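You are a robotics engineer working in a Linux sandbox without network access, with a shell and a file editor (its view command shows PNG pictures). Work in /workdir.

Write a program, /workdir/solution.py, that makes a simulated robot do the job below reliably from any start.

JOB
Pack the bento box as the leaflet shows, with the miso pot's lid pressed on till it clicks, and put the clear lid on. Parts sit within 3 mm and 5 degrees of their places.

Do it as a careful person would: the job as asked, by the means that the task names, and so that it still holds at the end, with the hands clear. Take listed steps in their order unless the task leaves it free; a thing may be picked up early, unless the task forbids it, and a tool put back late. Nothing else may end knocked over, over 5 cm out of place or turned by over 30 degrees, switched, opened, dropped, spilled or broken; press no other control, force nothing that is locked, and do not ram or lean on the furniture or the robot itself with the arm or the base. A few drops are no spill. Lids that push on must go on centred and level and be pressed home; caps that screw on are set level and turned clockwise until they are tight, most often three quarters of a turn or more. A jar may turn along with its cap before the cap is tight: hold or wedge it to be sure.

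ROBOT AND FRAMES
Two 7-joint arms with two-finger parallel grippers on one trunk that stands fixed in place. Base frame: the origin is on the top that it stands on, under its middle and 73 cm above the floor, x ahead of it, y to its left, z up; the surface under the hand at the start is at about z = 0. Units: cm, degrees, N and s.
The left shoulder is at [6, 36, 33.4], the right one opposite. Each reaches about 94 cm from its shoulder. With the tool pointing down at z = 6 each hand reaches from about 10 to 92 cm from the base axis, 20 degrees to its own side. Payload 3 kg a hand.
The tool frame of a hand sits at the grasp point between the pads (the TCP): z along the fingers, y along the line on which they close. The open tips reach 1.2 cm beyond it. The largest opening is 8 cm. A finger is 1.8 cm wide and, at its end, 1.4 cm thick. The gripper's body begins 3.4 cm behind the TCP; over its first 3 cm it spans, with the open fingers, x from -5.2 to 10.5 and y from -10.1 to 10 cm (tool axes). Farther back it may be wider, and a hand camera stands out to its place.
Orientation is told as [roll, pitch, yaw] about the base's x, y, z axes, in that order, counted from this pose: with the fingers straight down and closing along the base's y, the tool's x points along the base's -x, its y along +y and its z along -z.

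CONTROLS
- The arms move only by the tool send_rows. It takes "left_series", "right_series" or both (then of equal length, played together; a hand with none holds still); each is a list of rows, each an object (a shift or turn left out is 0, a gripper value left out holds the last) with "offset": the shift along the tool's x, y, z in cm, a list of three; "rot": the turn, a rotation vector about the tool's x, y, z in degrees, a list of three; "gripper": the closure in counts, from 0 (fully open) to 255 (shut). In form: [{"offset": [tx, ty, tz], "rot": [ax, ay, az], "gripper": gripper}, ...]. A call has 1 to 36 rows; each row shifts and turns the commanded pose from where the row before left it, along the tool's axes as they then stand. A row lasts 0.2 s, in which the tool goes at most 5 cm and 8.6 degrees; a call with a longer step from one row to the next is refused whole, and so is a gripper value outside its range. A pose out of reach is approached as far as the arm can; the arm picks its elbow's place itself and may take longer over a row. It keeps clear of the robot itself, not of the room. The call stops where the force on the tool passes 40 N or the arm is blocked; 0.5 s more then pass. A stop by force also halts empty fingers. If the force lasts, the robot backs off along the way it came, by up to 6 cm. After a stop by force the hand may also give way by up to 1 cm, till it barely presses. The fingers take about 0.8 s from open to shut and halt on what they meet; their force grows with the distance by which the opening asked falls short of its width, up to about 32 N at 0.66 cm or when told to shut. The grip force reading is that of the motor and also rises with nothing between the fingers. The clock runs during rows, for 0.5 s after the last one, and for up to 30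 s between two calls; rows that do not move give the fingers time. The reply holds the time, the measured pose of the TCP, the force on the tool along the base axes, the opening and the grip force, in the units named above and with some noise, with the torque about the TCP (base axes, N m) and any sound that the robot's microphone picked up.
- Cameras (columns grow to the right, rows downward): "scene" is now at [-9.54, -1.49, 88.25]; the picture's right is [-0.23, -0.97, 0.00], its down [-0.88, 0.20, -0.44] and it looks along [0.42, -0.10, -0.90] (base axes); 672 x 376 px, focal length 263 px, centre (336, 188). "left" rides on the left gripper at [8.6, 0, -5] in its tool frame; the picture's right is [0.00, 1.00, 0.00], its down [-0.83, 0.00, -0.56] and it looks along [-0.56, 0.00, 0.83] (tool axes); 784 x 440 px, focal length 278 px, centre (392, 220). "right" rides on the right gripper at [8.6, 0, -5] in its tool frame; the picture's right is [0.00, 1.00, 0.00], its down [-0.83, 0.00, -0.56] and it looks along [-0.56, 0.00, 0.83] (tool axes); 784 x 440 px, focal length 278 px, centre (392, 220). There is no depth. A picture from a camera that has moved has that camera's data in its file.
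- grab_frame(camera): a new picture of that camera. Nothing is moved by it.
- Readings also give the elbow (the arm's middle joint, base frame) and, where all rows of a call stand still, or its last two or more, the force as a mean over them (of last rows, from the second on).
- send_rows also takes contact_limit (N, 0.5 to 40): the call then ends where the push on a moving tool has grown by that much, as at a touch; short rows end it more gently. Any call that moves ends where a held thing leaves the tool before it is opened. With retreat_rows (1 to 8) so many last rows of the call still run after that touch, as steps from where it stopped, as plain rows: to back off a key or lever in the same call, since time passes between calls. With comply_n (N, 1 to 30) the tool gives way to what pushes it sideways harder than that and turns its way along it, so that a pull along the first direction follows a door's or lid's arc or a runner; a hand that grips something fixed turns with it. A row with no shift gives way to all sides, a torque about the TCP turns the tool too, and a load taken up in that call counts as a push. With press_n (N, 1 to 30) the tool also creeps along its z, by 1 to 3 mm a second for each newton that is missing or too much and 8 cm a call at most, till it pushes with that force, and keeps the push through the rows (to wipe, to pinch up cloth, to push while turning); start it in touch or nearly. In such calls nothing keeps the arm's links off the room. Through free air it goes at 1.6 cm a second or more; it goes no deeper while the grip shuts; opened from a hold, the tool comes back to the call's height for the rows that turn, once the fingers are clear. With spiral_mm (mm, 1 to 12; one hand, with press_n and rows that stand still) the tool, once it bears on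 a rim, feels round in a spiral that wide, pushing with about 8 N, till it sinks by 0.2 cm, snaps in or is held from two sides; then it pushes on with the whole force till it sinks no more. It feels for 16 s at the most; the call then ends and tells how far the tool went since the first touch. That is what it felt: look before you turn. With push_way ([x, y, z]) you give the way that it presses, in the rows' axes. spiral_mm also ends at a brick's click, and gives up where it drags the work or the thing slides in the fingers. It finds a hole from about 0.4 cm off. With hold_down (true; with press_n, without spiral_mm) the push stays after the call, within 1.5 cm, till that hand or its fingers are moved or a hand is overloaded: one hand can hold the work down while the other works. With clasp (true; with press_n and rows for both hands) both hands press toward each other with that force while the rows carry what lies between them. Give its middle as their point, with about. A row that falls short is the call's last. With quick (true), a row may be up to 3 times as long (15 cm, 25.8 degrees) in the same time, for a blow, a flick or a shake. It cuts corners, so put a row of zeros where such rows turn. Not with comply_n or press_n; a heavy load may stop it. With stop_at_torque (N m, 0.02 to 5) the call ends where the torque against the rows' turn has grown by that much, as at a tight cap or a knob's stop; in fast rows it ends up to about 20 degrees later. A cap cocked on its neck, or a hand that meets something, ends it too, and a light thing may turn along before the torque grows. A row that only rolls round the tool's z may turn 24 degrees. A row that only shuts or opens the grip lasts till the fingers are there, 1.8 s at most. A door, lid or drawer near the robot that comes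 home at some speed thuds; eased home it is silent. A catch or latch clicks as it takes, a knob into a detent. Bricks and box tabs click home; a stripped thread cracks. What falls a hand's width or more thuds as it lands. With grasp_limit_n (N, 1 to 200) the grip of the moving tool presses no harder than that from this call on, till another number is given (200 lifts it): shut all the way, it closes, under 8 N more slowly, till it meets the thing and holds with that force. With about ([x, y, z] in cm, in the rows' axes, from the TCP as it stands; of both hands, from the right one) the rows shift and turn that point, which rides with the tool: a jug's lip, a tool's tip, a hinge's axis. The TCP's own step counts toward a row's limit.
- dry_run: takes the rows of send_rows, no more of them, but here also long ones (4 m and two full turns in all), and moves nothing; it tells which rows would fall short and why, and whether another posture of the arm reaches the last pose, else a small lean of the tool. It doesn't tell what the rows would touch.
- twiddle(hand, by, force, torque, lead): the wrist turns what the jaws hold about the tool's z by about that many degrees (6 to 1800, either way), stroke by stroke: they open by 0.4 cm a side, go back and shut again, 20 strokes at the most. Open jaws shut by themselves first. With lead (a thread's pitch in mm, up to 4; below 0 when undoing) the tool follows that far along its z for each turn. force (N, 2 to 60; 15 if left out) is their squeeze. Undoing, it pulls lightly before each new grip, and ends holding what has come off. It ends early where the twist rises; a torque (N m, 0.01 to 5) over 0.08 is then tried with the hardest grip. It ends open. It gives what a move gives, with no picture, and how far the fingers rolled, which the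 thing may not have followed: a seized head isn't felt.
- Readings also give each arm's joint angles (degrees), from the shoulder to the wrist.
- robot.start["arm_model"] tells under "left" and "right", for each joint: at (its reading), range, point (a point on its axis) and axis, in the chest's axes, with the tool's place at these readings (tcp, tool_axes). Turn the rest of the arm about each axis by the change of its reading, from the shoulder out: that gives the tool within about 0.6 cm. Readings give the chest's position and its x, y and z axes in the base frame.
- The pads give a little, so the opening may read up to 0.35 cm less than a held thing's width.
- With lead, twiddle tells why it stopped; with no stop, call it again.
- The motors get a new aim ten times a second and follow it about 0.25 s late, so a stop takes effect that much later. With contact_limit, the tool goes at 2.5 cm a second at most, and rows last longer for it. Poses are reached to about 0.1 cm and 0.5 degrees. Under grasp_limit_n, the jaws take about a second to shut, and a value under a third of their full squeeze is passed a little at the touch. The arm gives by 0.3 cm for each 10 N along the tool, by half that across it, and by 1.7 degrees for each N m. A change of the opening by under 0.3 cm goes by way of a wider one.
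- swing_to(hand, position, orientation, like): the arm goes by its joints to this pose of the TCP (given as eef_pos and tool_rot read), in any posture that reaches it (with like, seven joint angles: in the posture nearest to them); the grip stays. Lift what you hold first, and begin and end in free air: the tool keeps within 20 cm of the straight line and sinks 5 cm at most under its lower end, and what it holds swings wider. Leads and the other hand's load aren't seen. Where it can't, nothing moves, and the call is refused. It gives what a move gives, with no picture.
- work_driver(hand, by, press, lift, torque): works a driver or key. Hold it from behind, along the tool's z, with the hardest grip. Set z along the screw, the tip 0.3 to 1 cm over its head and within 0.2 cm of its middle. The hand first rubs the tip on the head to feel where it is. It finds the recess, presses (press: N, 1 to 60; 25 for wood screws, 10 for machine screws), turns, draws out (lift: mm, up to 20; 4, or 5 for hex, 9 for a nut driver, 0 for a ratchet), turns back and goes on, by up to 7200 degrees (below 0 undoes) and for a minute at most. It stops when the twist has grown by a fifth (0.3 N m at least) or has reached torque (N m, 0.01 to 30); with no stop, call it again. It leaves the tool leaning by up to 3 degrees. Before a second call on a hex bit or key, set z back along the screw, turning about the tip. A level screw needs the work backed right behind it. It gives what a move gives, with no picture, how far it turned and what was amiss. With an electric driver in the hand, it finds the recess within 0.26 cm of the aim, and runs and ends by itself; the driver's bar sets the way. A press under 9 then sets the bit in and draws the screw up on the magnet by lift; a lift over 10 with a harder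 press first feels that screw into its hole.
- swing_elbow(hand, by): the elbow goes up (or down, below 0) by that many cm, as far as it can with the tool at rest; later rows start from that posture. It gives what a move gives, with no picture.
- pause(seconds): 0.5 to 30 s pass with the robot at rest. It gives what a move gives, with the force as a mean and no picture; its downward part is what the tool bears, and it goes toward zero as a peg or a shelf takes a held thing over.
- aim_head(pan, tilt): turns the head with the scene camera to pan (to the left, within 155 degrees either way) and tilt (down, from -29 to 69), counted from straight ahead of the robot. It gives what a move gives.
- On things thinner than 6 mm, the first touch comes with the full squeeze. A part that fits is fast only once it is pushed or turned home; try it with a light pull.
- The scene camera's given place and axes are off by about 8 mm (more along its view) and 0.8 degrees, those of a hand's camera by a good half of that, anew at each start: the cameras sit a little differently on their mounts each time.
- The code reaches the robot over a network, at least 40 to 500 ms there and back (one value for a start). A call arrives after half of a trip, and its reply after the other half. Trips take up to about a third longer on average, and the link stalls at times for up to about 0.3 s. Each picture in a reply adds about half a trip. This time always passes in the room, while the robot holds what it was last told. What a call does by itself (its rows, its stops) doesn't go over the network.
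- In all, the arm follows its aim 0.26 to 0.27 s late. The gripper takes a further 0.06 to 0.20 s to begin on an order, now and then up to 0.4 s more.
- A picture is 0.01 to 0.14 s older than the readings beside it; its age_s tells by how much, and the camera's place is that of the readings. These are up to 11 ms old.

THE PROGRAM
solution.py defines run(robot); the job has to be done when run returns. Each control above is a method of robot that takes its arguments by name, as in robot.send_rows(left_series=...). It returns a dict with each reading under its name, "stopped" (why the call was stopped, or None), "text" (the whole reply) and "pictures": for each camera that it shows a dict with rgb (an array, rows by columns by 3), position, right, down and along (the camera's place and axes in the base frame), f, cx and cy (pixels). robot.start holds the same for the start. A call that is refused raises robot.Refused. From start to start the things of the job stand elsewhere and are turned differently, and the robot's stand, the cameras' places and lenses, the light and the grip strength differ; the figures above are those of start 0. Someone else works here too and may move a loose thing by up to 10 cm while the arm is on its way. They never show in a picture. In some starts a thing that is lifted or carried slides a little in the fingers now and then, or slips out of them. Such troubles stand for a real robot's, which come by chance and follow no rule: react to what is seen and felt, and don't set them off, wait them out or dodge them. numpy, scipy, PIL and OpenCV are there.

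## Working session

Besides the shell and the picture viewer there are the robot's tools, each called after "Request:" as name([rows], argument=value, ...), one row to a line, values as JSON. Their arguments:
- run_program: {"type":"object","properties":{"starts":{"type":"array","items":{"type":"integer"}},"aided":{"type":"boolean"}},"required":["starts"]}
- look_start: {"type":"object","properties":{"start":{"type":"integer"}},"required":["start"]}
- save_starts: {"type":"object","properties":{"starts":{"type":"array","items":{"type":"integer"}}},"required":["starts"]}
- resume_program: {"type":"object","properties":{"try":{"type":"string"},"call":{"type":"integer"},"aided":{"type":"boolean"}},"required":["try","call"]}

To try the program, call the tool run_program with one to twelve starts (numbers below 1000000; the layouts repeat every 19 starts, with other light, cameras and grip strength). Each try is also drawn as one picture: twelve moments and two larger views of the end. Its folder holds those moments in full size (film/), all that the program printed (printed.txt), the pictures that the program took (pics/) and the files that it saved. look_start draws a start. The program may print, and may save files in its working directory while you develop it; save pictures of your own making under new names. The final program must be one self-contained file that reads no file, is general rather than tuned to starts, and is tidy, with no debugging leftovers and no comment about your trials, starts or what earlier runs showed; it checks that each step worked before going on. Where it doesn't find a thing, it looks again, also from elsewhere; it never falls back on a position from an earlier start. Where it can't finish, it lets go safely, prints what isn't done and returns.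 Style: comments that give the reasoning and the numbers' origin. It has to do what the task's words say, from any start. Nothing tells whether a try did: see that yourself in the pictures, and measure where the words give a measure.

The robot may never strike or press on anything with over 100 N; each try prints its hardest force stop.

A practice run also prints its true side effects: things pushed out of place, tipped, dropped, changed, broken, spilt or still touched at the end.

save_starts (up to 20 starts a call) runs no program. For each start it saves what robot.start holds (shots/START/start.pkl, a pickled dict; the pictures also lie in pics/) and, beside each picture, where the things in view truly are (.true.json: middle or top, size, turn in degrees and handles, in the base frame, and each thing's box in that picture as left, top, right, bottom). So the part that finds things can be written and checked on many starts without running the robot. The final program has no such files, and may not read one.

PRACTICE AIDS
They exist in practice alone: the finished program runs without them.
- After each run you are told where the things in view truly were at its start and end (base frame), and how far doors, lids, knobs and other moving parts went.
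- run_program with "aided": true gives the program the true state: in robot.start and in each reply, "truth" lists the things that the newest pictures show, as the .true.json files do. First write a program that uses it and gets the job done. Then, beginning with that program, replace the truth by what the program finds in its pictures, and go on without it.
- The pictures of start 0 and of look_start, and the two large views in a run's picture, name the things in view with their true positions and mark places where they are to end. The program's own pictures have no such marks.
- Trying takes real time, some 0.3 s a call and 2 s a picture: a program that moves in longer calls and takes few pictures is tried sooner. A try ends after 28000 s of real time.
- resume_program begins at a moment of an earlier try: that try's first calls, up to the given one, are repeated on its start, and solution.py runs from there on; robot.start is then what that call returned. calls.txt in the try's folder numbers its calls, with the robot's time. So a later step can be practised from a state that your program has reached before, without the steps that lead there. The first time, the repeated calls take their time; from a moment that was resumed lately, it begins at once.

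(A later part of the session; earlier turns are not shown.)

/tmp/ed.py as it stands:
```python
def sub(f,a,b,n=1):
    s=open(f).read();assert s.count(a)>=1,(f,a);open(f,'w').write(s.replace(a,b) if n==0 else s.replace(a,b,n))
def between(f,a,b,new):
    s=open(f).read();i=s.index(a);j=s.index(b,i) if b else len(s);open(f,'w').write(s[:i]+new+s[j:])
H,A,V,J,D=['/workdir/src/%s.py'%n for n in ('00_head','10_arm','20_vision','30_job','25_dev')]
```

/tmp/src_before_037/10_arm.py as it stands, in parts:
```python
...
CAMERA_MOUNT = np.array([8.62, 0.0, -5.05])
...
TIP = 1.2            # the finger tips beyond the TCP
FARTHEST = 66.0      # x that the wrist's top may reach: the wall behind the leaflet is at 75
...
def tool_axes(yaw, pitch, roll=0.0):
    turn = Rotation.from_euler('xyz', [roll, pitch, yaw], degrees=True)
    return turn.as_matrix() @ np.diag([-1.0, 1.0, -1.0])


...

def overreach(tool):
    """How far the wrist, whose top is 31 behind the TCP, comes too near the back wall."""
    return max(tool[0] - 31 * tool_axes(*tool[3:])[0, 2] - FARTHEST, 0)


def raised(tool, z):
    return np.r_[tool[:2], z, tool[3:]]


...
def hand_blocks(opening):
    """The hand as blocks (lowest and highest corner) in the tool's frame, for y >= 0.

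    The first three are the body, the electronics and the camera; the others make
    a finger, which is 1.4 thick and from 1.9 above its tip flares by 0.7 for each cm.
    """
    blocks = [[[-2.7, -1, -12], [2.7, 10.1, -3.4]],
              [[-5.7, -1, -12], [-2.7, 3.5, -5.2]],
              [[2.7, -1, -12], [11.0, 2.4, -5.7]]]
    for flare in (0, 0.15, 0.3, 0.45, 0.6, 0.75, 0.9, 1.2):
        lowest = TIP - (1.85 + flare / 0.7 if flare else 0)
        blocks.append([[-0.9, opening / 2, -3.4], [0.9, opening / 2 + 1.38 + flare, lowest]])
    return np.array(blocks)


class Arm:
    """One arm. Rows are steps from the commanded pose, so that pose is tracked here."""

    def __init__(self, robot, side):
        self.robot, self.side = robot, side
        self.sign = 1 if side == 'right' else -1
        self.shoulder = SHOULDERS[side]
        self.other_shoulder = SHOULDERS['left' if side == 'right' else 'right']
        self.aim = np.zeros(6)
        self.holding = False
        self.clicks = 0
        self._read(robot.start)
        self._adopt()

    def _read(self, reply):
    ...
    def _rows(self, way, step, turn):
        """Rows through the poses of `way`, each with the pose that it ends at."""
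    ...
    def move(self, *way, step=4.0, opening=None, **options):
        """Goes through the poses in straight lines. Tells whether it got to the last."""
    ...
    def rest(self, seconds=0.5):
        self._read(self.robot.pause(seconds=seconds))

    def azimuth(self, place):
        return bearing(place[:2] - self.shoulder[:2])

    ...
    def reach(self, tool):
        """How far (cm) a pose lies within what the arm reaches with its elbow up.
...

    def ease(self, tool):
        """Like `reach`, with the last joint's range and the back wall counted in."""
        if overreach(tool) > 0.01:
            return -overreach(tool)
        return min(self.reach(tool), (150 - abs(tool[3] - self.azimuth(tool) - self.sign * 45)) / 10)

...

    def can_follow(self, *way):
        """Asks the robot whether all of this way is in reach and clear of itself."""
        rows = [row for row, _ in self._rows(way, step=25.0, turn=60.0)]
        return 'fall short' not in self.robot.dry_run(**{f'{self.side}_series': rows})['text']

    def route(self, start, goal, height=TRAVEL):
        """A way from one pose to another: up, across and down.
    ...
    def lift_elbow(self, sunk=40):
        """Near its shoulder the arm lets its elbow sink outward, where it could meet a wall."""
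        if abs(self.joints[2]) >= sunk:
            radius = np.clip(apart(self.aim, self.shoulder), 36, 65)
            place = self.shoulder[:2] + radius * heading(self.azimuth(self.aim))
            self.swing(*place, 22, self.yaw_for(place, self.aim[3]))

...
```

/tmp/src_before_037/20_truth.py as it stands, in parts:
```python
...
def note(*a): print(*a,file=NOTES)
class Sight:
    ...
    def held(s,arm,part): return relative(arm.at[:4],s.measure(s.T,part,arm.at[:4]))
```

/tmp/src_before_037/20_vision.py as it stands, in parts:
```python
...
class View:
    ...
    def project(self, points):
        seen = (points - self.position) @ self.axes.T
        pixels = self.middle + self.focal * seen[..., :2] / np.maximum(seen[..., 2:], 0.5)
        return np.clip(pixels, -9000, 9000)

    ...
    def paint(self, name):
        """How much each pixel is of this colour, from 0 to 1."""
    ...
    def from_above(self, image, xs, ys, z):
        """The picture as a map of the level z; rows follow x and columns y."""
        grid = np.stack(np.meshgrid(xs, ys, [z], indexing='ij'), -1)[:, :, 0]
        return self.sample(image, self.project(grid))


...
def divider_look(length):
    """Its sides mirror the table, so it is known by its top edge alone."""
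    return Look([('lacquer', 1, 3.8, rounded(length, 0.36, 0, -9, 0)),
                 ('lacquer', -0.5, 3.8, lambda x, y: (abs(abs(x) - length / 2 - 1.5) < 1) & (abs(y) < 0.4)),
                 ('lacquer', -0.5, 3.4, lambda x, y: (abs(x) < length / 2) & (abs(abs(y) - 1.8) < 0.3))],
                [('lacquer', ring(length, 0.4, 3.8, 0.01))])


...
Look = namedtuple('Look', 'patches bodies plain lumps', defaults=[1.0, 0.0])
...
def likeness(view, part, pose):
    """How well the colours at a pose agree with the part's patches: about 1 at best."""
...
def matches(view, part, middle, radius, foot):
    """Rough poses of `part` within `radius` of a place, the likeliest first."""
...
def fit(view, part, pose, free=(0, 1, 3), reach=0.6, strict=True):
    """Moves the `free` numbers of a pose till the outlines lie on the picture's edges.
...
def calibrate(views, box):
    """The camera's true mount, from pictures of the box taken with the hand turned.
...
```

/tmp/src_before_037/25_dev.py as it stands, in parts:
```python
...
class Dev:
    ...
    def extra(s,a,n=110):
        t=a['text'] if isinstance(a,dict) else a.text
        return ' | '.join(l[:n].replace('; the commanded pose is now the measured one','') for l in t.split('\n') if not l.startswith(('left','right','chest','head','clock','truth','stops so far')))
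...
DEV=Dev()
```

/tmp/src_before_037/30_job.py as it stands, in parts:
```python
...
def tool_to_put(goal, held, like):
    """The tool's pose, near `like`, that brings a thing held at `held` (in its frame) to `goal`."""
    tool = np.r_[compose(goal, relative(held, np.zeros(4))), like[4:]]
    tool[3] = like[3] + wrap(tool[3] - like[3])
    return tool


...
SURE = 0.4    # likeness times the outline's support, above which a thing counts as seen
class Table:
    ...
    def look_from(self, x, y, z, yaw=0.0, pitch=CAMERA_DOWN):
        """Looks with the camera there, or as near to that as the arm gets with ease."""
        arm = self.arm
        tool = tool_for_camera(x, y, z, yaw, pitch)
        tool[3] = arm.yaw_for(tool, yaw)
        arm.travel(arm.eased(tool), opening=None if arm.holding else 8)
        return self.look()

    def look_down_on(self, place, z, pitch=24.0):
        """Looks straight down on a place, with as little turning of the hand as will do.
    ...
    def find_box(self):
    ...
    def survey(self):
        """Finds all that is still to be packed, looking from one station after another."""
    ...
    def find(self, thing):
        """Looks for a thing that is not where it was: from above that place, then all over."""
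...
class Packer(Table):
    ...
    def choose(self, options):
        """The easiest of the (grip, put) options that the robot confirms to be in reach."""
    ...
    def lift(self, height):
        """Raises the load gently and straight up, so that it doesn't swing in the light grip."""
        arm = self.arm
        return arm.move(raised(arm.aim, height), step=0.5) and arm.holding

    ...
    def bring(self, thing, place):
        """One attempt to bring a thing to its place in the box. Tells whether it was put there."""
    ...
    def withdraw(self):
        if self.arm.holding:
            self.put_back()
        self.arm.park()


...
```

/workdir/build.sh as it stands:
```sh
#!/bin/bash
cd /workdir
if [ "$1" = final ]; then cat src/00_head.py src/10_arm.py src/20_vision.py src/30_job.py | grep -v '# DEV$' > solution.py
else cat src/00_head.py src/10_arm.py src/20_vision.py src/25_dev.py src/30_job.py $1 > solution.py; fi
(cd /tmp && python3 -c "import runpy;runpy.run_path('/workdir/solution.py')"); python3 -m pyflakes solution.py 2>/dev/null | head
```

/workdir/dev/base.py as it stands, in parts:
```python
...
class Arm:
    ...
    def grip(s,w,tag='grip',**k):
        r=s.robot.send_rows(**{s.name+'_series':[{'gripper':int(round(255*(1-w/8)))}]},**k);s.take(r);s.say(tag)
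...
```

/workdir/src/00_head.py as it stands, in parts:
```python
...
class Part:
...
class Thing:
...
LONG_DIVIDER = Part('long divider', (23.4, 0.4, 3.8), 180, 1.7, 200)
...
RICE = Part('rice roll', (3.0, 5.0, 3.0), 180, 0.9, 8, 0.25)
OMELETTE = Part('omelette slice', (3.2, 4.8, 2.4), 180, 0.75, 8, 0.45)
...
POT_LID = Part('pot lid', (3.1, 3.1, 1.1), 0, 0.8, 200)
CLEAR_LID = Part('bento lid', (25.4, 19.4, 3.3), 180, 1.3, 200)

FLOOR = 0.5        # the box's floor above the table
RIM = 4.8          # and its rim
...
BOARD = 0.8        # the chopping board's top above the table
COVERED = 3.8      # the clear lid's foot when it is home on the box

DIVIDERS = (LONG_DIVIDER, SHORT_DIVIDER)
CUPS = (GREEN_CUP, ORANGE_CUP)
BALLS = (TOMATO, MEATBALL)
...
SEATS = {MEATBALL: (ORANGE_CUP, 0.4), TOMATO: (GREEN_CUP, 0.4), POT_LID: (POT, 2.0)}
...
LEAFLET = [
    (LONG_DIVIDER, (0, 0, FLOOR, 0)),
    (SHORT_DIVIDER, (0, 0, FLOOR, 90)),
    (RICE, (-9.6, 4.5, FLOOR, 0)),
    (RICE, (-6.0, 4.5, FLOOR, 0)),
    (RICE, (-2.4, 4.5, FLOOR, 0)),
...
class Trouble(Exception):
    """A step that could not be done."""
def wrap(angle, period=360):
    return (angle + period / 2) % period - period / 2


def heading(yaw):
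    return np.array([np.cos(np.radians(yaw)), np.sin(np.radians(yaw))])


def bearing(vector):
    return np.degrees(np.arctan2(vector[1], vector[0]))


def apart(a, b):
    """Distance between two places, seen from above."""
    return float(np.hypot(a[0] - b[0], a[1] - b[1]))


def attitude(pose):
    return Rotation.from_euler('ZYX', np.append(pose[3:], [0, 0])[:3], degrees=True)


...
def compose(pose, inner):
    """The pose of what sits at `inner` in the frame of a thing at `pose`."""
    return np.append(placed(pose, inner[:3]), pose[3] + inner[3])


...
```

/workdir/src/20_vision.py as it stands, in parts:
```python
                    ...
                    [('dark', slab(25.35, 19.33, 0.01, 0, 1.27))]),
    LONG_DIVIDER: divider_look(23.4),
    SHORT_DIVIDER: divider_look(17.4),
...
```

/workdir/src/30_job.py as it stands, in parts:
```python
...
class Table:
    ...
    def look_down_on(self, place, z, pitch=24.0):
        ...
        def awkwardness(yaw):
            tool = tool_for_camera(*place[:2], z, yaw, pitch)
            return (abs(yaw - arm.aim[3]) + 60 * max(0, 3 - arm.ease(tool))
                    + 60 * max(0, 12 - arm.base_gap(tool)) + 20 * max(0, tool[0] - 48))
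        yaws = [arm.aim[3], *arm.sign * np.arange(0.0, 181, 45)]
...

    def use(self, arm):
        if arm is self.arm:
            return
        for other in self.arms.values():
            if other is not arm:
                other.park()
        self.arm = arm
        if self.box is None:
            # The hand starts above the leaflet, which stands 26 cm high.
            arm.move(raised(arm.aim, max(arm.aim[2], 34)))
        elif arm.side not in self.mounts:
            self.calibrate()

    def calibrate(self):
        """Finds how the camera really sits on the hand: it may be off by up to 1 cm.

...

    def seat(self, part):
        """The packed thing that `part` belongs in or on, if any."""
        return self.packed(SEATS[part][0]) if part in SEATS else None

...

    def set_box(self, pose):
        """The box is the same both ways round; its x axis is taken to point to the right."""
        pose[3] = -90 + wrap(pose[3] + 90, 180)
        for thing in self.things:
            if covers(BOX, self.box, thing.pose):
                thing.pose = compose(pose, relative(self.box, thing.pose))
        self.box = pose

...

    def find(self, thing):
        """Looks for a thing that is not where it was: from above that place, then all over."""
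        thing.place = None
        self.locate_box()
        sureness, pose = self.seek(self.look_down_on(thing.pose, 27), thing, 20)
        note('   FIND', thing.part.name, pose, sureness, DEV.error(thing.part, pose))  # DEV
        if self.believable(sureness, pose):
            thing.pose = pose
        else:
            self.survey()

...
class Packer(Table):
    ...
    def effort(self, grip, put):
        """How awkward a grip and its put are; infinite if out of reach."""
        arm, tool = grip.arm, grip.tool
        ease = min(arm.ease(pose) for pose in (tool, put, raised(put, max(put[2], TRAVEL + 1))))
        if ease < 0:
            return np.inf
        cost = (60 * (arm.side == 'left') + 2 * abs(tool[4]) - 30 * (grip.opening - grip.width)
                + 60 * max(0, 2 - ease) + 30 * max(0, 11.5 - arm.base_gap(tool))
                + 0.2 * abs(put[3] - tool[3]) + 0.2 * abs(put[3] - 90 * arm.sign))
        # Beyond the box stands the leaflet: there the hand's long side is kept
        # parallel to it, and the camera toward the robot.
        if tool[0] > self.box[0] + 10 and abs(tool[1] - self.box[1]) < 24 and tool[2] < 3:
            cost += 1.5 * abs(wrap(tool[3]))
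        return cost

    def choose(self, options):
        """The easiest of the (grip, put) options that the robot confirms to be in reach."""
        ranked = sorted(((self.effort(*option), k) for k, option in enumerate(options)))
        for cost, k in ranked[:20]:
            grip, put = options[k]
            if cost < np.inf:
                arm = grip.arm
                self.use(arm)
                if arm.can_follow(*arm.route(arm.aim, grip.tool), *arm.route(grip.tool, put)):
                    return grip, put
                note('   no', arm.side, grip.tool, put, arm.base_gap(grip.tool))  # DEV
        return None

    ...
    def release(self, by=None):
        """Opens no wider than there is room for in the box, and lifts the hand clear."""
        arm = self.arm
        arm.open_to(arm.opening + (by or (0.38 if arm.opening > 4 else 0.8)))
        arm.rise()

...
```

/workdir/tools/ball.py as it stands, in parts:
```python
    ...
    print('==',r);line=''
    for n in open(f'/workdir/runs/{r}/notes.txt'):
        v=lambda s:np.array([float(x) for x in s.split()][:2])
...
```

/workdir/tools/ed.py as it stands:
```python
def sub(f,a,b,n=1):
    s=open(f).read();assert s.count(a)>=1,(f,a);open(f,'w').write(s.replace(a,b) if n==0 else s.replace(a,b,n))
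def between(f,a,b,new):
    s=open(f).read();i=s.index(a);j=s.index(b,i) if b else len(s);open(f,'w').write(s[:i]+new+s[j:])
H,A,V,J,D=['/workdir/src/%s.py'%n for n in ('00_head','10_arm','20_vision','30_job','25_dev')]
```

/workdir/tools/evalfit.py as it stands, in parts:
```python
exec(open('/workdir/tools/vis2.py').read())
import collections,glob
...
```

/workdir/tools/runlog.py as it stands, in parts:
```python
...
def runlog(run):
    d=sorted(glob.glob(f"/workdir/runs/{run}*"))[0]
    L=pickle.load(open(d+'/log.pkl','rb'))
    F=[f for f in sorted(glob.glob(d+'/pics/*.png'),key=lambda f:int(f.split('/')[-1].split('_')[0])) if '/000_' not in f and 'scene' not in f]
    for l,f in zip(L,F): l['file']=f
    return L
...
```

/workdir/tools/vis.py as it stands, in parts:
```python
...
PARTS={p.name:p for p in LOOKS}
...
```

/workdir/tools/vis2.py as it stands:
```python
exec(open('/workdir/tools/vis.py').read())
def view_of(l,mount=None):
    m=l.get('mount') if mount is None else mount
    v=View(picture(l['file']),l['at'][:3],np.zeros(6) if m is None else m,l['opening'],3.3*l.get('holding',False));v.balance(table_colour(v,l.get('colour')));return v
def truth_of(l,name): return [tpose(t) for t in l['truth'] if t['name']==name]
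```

```bash
cd /workdir; python3 - <<'E'
exec(open('/workdir/tools/ed.py').read())
sub(H,'''CLEAR_LID = Part('bento lid', (25.4, 19.4, 3.3), 180, 1.3, 200)
''','''CLEAR_LID = Part('bento lid', (25.4, 19.4, 3.3), 180, 1.3, 200)
SHEET = Part('leaflet', (42.0, 0.0, 26.2), 180)   # its pose is that of its lower edge
''')
sub(H,'''COVERED = 3.8      # the clear lid's foot when it is home on the box
''','''COVERED = 3.8      # the clear lid's foot when it is home on the box
LEAN = 0.577       # the leaflet leans back by 30 degrees: this much for each cm of height
''')
between(A,'def overreach(tool):','def raised(','')
sub(A,'''    return np.array(blocks)


class Arm:''','''    return np.array(blocks)


# Points along the lower edges of the hand's body; with them, the finger tips and the wrist.
BODY = np.array([[x, side * high[1], high[2]] for low, high in hand_blocks(0)[:3]
                 for x in (low[0], high[0]) for side in np.linspace(-1, 1, 5)])
HAND = np.vstack([BODY, [-0.9, 0, TIP], [0.9, 0, TIP],
                  *([*5.5 * heading(turn), z] for turn in range(0, 360, 45) for z in (-12, -21, -31))])


class Arm:''')
sub(A,'''        self.clicks = 0
        self._read(robot.start)''','''        self.clicks = 0
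        self.leaflet = None   # its pose, once it has been seen
        self._read(robot.start)''')
between(A,'    def ease(self, tool):','    def can_follow(','''    def room(self, tool):
        """How much farther ahead a pose could lie, before the back wall or the leaflet is too near."""
        axes = tool_axes(*tool[3:])
        room = FARTHEST - tool[0] + 31 * axes[0, 2]
        if self.leaflet is None:
            return room
        x, y, z = attitude(self.leaflet).inv().apply(HAND @ axes.T + tool[:3] - self.leaflet[:3]).T
        facing = (np.abs(x) < SHEET.size[0] / 2 + 1.5) & (z < SHEET.size[2] + 1.5)
        return (LEAN * z - y - 0.8)[facing].min(initial=room)

    def ease(self, tool):
        """Like `reach`, with the room ahead and the last joint's range counted in."""
        return min(self.reach(tool), 3 * self.room(tool) + 0.1,
                   (150 - abs(tool[3] - self.azimuth(tool) - self.sign * 45)) / 10)

    def base_gap(self, tool):
        """How far the hand's body is from the axis of the other arm's base; it needs about 10 cm."""
        points = BODY @ tool_axes(*tool[3:]).T + tool[:3]
        return np.hypot(*(points[:, :2] - self.other_shoulder[:2]).T).min()

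    def eased(self, tool):
        """A pose shifted till it is in easy reach, and clear of what is ahead and of the other arm's base."""
        tool = tool + [min(self.room(tool), 0), 0, 0, 0, 0, 0]
        for _ in range(40):
            if self.reach(tool) < 1.5:
                tool[:2] += heading(self.azimuth(tool)) * (1 if apart(tool, self.shoulder) < 50 else -1)
            elif self.base_gap(tool) < 12:
                tool[:2] += heading(bearing(tool[:2] - self.other_shoulder[:2]))
            else:
                break
        return tool + [min(self.room(tool), 0), 0, 0, 0, 0, 0]

''')
sub(V,'''    LONG_DIVIDER: divider_look(23.4),''','''    SHEET: Look([('grey', 1.3, 1.0, lambda x, y: (abs(x) < 20.5) & (abs(y - 1.2) < 0.8)),
                 ('grey', -1.0, 0.0, lambda x, y: (abs(x) < 20.5) & (abs(y + 1.0) < 0.6)),
                 ('grey', -0.5, 0.5, lambda x, y: (abs(abs(x) - 22.5) < 0.9) & (abs(y) < 0.9))],
                [('grey', np.array([[x, LEAN * z, z] for x in np.linspace(-21, 21, 15)
                                    for z in np.linspace(0.45, 26.2, 15)]))]),
    LONG_DIVIDER: divider_look(23.4),''')
sub(J,'''    def use(self, arm):''','''    def look_round(self, place, z):
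        """Four pictures of a place: from above, and from 29 degrees to both sides and behind."""
        views = [self.look_down_on(place, z)]
        yaw = self.arm.aim[3]
        for turn, pitch in ((90, 24), (180, 5), (270, 24)):
            views.append(self.look_from(*place[:2] + 0.55 * z * heading(yaw + turn), z, yaw, pitch))
        return views

    def use(self, arm):''')
sub(J,'''    def set_box(self, pose):''','''    def find_leaflet(self):
        """It stands beyond the box, where a leaning hand could meet it."""
        for shift in (0, 12, -12):
            view = self.look_from(self.box[0] + 8, self.box[1] + shift, 40, 0, 20)
            for pose in matches(view, SHEET, self.box + [26, 0, 0, 0], 16, 0)[:2]:
                pose, agreement = fit(view, SHEET, pose, reach=1.5)
                note('leaflet', pose, agreement, likeness(view, SHEET, pose))  # DEV
                if agreement * likeness(view, SHEET, pose) > SURE:
                    for arm in self.arms.values():
                        arm.leaflet = pose
                    return
        raise Trouble('the leaflet is not to be found')

    def set_box(self, pose):''')
sub(J,'''                    + 60 * max(0, 12 - arm.base_gap(tool)) + 20 * max(0, tool[0] - 48))''','''                    + 60 * max(0, 12 - arm.base_gap(tool)))''')
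between(J,'        cost = (60 * (arm.side','    def choose(','''        return (60 * (arm.side == 'left') + 2 * abs(tool[4]) - 30 * (grip.opening - grip.width)
                + 60 * max(0, 2 - ease) + 30 * max(0, 11.5 - arm.base_gap(tool))
                + 0.2 * abs(put[3] - tool[3]) + 0.2 * abs(put[3] - 90 * arm.sign))

''')
sub(J,'''        self.calibrate()
        self.survey()
        for part''','''        self.calibrate()
        self.find_leaflet()
        self.survey()
        for part''')
sub(J,"(0.38 if arm.opening > 4 else 0.8)","(0.44 if arm.opening > 4 else 0.8)")
E
cat > /tmp/exp_drop.py <<'E'


class Dropped(Exception): pass
class Dropper(Packer):
    def carry(self, part, held, place, put):
        if not self.drop_now: return super().carry(part, held, place, put)
        arm, rng = self.arm, self.rng
        height = RIM + (4.0 if part is CLEAR_LID else 1.3) - held[2]
        self.lift(height)
        tool = tool_to_put(compose(self.box, place), held, put)
        rows = arm._rows(arm.route(arm.aim, raised(tool, height), height), 1.5, 6.5)
        k = int(len(rows) * rng.uniform(*self.span)) + 1
        poses = [p.copy() for _, p in rows[:k + 3]]
        if part.size[0] < 10 and rng.random() < 0.7:
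            lean = np.array([0, 0, 0, 0, rng.uniform(-30, 45), rng.uniform(-18, 18)])
            for i, p in enumerate(poses):
                p += lean * min(1, (i + 1) / k)
                p[2] += 1.5 * min(1, (i + 1) / k)
                p[:] = arm.eased(p)
        if k > 1: arm.move(*poses[:k - 1], step=1.6)
        arm.holding = False
        arm.move(*(poses[k - 1:] or [arm.aim]), step=1.6, opening=min(arm.opening + 1.0, 8))
        arm.rest(1.0)
        where = arm.at.copy()
        arm.move(np.r_[arm.aim[:2], 14, arm.aim[3], 0, 0])
        raise Dropped(where)

    def collect(self, thing, where):
        part = thing.part
        self.things.remove(thing)
        note('DROP', part.name, where)
        DEV.tag = 'search:' + part.name
        view = self.look_down_on(where, 27)
        known = [t.pose for t in self.things if t.part is part]
        c = [t for t in DEV.T or [] if t['name'] == part.name and all(apart(t['centre'], p) > 1.0 for p in known)]
        if c:
            t = min(c, key=lambda t: apart(t['centre'], where)); spot = np.array(t['centre'][:2]) + self.rng.normal(0, 0.5, 2)
            note('   truth', t['centre'], t['yaw'], 'tilt', t['tilt'], t['foot_top_z'])
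        elif part is POT_LID:
            xs, ys = np.arange(5, 56, 0.25), np.arange(-45, 45, 0.25)
            m = cv2.blur(view.from_above(view.paint('blue') * view.clear, xs, ys, 1), (9, 9))
            i, j = np.unravel_index(m.argmax(), m.shape); spot = np.array([xs[i], ys[j]])
            note('   blue', spot, m.max())
        else:
            note('   gone'); return
        self.look_round(spot, 27 if part.size[0] > 10 else 17)
        for l in DEV.log[-4:]: l['tag'] = 'round:' + part.name
        pickle.dump(DEV.log, open('log.pkl', 'wb'))
        if part.size[0] < 10 or part is CLEAR_LID:
            self.things.append(Thing(part, np.r_[spot, 0.5, c and t['yaw'] or 0], np.zeros(4) + 99))

    def seat(self, part):
        return None


def run(robot):
    seed = int(abs(sum(robot.start['right_wrist_force']) * 1000 + robot.start['left_eef_pos'][0] * 100 + robot.start['right_eef_pos'][1]*100))
    robot = DEV.wrap(robot)
    P = Dropper(robot); P.rng = rng = np.random.default_rng(seed)
    P.use(P.arms['right']); P.find_box(); P.calibrate(); P.find_leaflet(); P.survey()
    packing = rng.random() < 0.5
    note('packing', packing)
    steps = LEAFLET if packing else LEAFLET[2:-1] + LEAFLET[:2] + LEAFLET[-1:]
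    for part, place in steps:
        place = np.array(place, float)
        P.drop_now = part is CLEAR_LID or not packing or (part not in DIVIDERS and rng.random() < (0.35 if part in (RICE, OMELETTE, *BALLS) else 0.7)) or part in SEATS
        P.span = (0.45, 1) if packing else (0.1, 0.9)
        if not packing and part in (RICE, *BALLS) and rng.random() < 0.5: continue
        for attempt in range(2):
            try:
                P.arm.lift_elbow()
                thing = min((t for t in P.things if t.part is part and t.place is None), key=lambda t: apart(t.pose, compose(P.box, place)))
                if P.bring(thing, place):
                    thing.place = place; break
            except Dropped as d:
                P.collect(thing, d.args[0]); break
            except (Trouble, ValueError) as e:
                note('TROUBLE', e); break
    P.withdraw()
E
python3 - <<'E'
s=open('/tmp/exp_drop.py').read()
s=s.replace("    def seat(self, part):","    def find(self, thing):\n        raise Trouble('no find')\n\n    def seat(self, part):")
open('/tmp/exp_drop.py','w').write(s)
E
./build.sh /tmp/exp_drop.py
```

```text
(no output)
```

Request:
run_program(starts=[40,41], aided=true)

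```text
start 40: the program ran to its end; ended at 621 s after 406 calls; force stops 0; side effects: none; picture: runs/038_start40/film.png
truly, at the start (base frame, cm): bento box middle [31.4, -4.9, 2.4], turned -87.0 degrees; long divider middle [46.1, -37.3, 2.9], turned -102.0 degrees; short divider middle [42.6, -36.6, 2.9], turned -102.0 degrees; rice roll middle [31.3, 28.4, 2.3], turned -88.0 degrees; rice roll middle [31.5, 21.9, 2.3], turned -88.0 degrees; rice roll middle [31.7, 15.4, 2.3], turned -88.0 degrees; omelette slice middle [23.3, 21.7, 2.0], turned -88.0 degrees; omelette slice middle [23.5, 15.2, 2.0], turned -88.0 degrees; sushi roll middle [16.0, 21.5, 2.1], turned -88.0 degrees; sushi roll middle [16.2, 15.0, 2.1], turned -88.0 degrees; cherry tomato middle [15.8, 28.1, 2.1], turned -88.0 degrees; meatball middle [23.1, 28.4, 2.2], turned -88.0 degrees; green side cup middle [48.5, 7.6, 1.0], turned -66.0 degrees; orange side cup middle [49.9, -2.5, 1.0], turned -88.0 degrees; miso pot middle [45.9, -8.7, 1.3], turned -104.0 degrees; bento lid middle [27.7, -34.2, 1.7], turned -90.0 degrees
truly, at the end (base frame, cm): bento box middle [31.3, -4.7, 2.4], turned -87.0 degrees; long divider middle [31.3, -4.7, 2.4], turned -87.0 degrees; short divider middle [31.3, -4.7, 2.4], turned -177.0 degrees; rice roll middle [35.5, -2.1, 2.0], turned -87.0 degrees; rice roll middle [35.4, 1.5, 2.0], turned -87.0 degrees; rice roll middle [35.2, 5.1, 2.0], turned -86.0 degrees; omelette slice middle [26.6, -1.1, 1.7], turned -87.0 degrees; omelette slice middle [25.6, 14.5, 2.4], turned 97.0 degrees; sushi roll middle [27.0, -10.8, 1.8], turned -88.0 degrees; sushi roll middle [24.6, -3.4, 4.2], turned -83.0 degrees; cherry tomato middle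 [36.0, -0.3, 4.5], turned -75.0 degrees; meatball middle [33.5, 9.3, 1.3], turned 154.0 degrees; green side cup middle [42.2, -1.4, 2.2], turned -22.0 degrees; orange side cup middle [42.1, -8.4, 2.2], turned -77.0 degrees; miso pot middle [45.9, -8.7, 1.3], turned -104.0 degrees; bento lid middle [31.6, -20.8, 4.7], turned -93.0 degrees

start 41: the program ran to its end; ended at 599 s after 367 calls; force stops 0; side effects: none; picture: runs/038_start41/film.png
truly, at the start (base frame, cm): bento box middle [30.7, -3.3, 2.4], turned -86.0 degrees; long divider middle [47.6, -39.0, 2.9], turned -93.0 degrees; short divider middle [44.0, -38.9, 2.9], turned -93.0 degrees; rice roll middle [40.5, 29.1, 2.3], turned -103.0 degrees; rice roll middle [39.0, 22.7, 2.3], turned -103.0 degrees; rice roll middle [37.6, 16.4, 2.3], turned -103.0 degrees; omelette slice middle [31.0, 24.6, 2.0], turned -103.0 degrees; omelette slice middle [29.6, 18.3, 2.0], turned -103.0 degrees; sushi roll middle [23.9, 26.2, 2.1], turned -103.0 degrees; sushi roll middle [22.5, 19.9, 2.1], turned -103.0 degrees; cherry tomato middle [25.5, 32.8, 2.1], turned -103.0 degrees; meatball middle [32.6, 31.1, 2.2], turned -103.0 degrees; green side cup middle [45.7, 7.0, 1.0], turned -93.0 degrees; orange side cup middle [45.1, -0.6, 1.0], turned -87.0 degrees; miso pot middle [47.7, -8.2, 1.3], turned -91.0 degrees; bento lid middle [26.8, -31.9, 1.7], turned -90.0 degrees
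truly, at the end (base frame, cm): bento box middle [30.4, -3.2, 2.4], turned -86.0 degrees; long divider middle [30.3, -3.2, 2.4], turned -86.0 degrees; short divider middle [30.4, -3.2, 2.4], turned -176.0 degrees; rice roll middle [34.5, -0.5, 2.0], turned -86.0 degrees; rice roll middle [34.3, 3.0, 2.0], turned -86.0 degrees; rice roll middle [35.5, 11.1, 2.0], turned -83.0 degrees; omelette slice middle [25.6, 0.1, 1.7], turned -86.0 degrees; omelette slice middle [25.3, 4.6, 1.7], turned -86.0 degrees; sushi roll middle [28.7, -8.8, 1.8], turned -89.0 degrees; sushi roll middle [26.1, -6.0, 1.8], turned -85.0 degrees; cherry tomato middle [34.9, 1.2, 4.4], turned 135.0 degrees; meatball middle [31.9, 7.3, 2.0], turned -146.0 degrees; green side cup middle [48.4, -1.0, 1.0], turned -78.0 degrees; orange side cup middle [42.0, -6.4, 2.2], turned -76.0 degrees; miso pot middle [26.8, -13.1, 1.8], turned -11.0 degrees; bento lid middle [28.9, -18.5, 5.1], turned -98.0 degrees
```

```bash
cd /workdir; for r in runs/038_*; do echo $r; grep -E "leaflet|packing|DROP|truth|blue|gone|TROUBLE|MISSED|BLOCKED|   no |passed" $r/notes.txt | cut -c1-150; done
cat > tools/drops.py <<'E'
exec(open('/workdir/tools/vis2.py').read())
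import glob,os
def drops(pattern):
    out=[]
    for d in sorted(glob.glob('/workdir/runs/'+pattern)):
        r=os.path.basename(d);L=runlog(r)
        for i,l in enumerate(L):
            if l['tag'].startswith('search:') and i+4<len(L) and L[i+4]['tag'].startswith('round:'):
                name=l['tag'][7:];known=[p for n,p in l['things'] if n==name]
                c=[t for t in L[i+1]['truth'] if t['name']==name and all(apart(t['centre'],p)>1 for p in known)]
                cam=view_of(L[i+1]).position if 0 else L[i+1]['at'][:3]+tool_axes(*L[i+1]['at'][3:])@CAMERA_MOUNT
                t=min(c,key=lambda t:apart(t['centre'],cam)) if c else None
                out.append(dict(run=r,i=i,name=name,search=l,round=L[i+1:i+5],truth=t,spot=np.array(t['centre']) if t else np.r_[cam[:2],1]))
    return out
def crops(d,half=4.0,size=150,extra=None):
    ims=[]
    for l in d['round']:
        v=view_of(l);u=v.project(d['spot']);h=int(half*v.focal/np.linalg.norm(v.position-d['spot']));k=size/(2*h)
        im=np.clip(v.rgb*200,0,255).astype(np.uint8)[:,:,::-1]
        M=np.array([[k,0,size/2-k*u[0]],[0,k,size/2-k*u[1]]]);im=cv2.warpAffine(im,M,(size,size),flags=cv2.INTER_CUBIC)
        if extra is not None:
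            for p in extra(v): cv2.circle(im,tuple(np.round(M@np.r_[p,1]).astype(int)),0,(255,0,255),-1)
        ims.append(im)
    im=np.hstack(ims)
    cv2.putText(im,'%s %d %s'%(d['run'][4:].replace('start',''),d['i'],'t%d'%d['truth']['tilt'] if d['truth'] else ''),(2,12),0,0.42,(0,255,255),1)
    return im
def sheet(ims,cols=2,name='view/a.png'):
    ims=ims+[0*ims[0]]*(-len(ims)%cols)
    cv2.imwrite('/workdir/'+name,np.vstack([np.hstack(ims[i:i+cols]) for i in range(0,len(ims),cols)]))
E
python3 - <<'E'
exec(open('/workdir/tools/drops.py').read())
D=drops('038_*')
sheet([crops(d,4 if PARTS[d['name']].size[0]<10 else 17) for d in D])
E
```

```text
runs/038_start40
   [pic 7 call 19 t 31 find_leaflet]
leaflet [ 54.25  -7.55   0.   -90.63] 0.96 1.0362701
packing True
DROP omelette slice [26.43  3.58 10.39 92.3  -1.5  -8.3 ]
   truth [25.6, 14.5, 2.4] -74.00 tilt 90 [0.8, 4.0]
DROP orange side cup [ 38.53 -11.34  10.36  79.6   14.9   15.8 ]
   truth [42.1, -8.4, 2.2] -77.00 tilt 79 [-1.3, 5.7]
DROP green side cup [39.04 -4.14 10.34 76.7  16.2   3.4 ]
   truth [42.2, -1.4, 2.2] -22.00 tilt 60 [-0.7, 5.2]
DROP meatball [ 32.93   4.79  10.37 105.2   12.4  -17.4 ]
   truth [33.5, 9.3, 1.3] 154.00 tilt 96 [-0.7, 3.4]
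DROP cherry tomato [ 36.11  -7.83   9.89  92.1  -22.4   16.3 ]
   truth [36.1, -0.3, 4.5] -74.00 tilt 41 [2.3, 6.6]
DROP sushi roll [27.06 -7.26  8.43 92.2  -0.4   0.  ]
   truth [24.6, -3.4, 4.2] -83.00 tilt 72 [2.3, 6.1]
   MISSED [ 0.01  0.18  3.72 -0.1  -0.2  -0.1 ] 4.21
TROUBLE no find
DROP pot lid [ 27.21 -14.72   8.93 -87.2   27.5   -6.1 ]
   blue [29.   -5.75] 0.42388517
DROP bento lid [ 30.99 -14.67  11.92 -88.3    0.2    0.  ]
   truth [31.6, -20.8, 4.7] -93.00 tilt 14 [0.0, 9.5]
runs/038_start41
   [pic 7 call 19 t 33 find_leaflet]
leaflet [ 51.72   0.96   0.   -91.84] 0.96 1.0645667
packing True
DROP rice roll [ 34.61   6.56  10.63  93.8  -14.4   -2.1 ]
   truth [35.7, 11.0, 1.9] -83.00 tilt 23 [-0.3, 4.2]
DROP orange side cup [37.39 -9.8  10.31 83.   -1.   -0.1 ]
   truth [42.0, -6.4, 2.2] -76.00 tilt 79 [-1.2, 5.6]
DROP green side cup [35.46 -6.4   8.84 94.    0.4  -0.1 ]
   truth [38.6, -1.9, 5.7] -51.00 tilt 12 [4.0, 7.4]
DROP meatball [ 35.25  -5.08  10.3   93.7   13.1  -12.  ]
   truth [32.1, 7.3, 2.0] -146.00 tilt 46 [-0.4, 4.4]
DROP cherry tomato [35.38 -6.47  8.3  94.2   0.   -0.1 ]
   truth [34.8, -2.8, 5.6] -140.00 tilt 0 [4.3, 6.9]
DROP sushi roll [26.5  -9.43  8.21 94.1   0.3  -0.2 ]
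   truth [28.7, -8.8, 1.8] -89.00 tilt 0 [0.5, 3.1]
DROP pot lid [ 28.17 -13.47   7.57  89.6    0.2   -0.2 ]
   blue [ 34.   -11.25] 0.15962169
DROP bento lid [ 30.05 -10.1   11.72   3.2   24.9    0.3 ]
   truth [28.9, -18.5, 5.1] -98.00 tilt 16 [0.0, 10.1]
```

View /workdir/view/a.png

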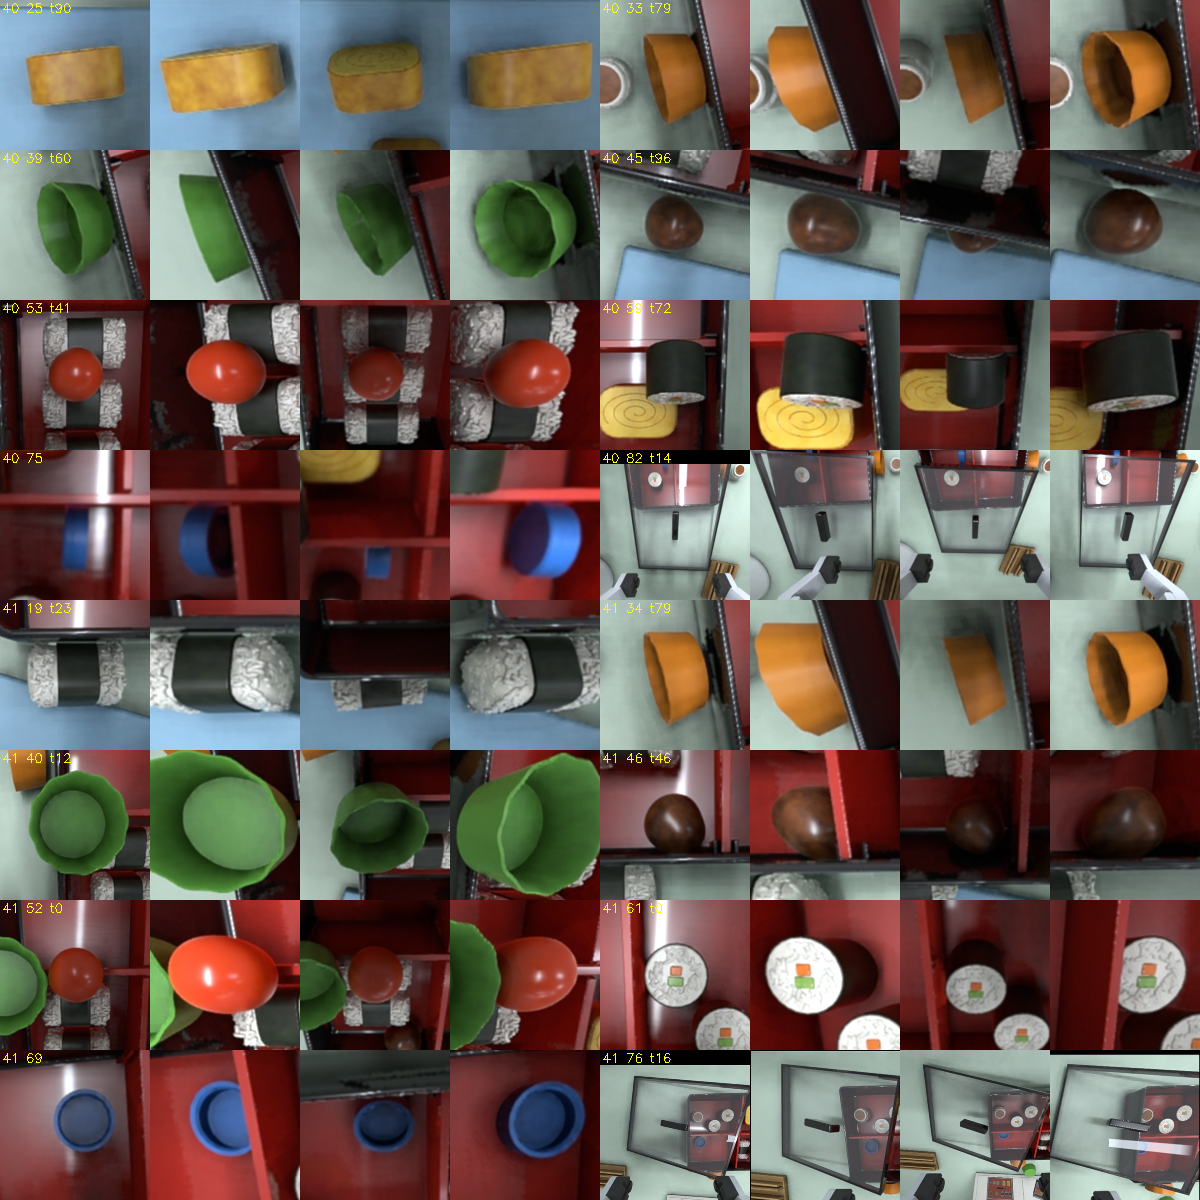

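```bash
cd /workdir; sed -i 's/packing = rng.random() < 0.5/packing = rng.random() < 0.25/; s/or part in SEATS$/or part in SEATS or part is POT/' /tmp/exp_drop.py; ./build.sh /tmp/exp_drop.py
```

```text
(no output)
```

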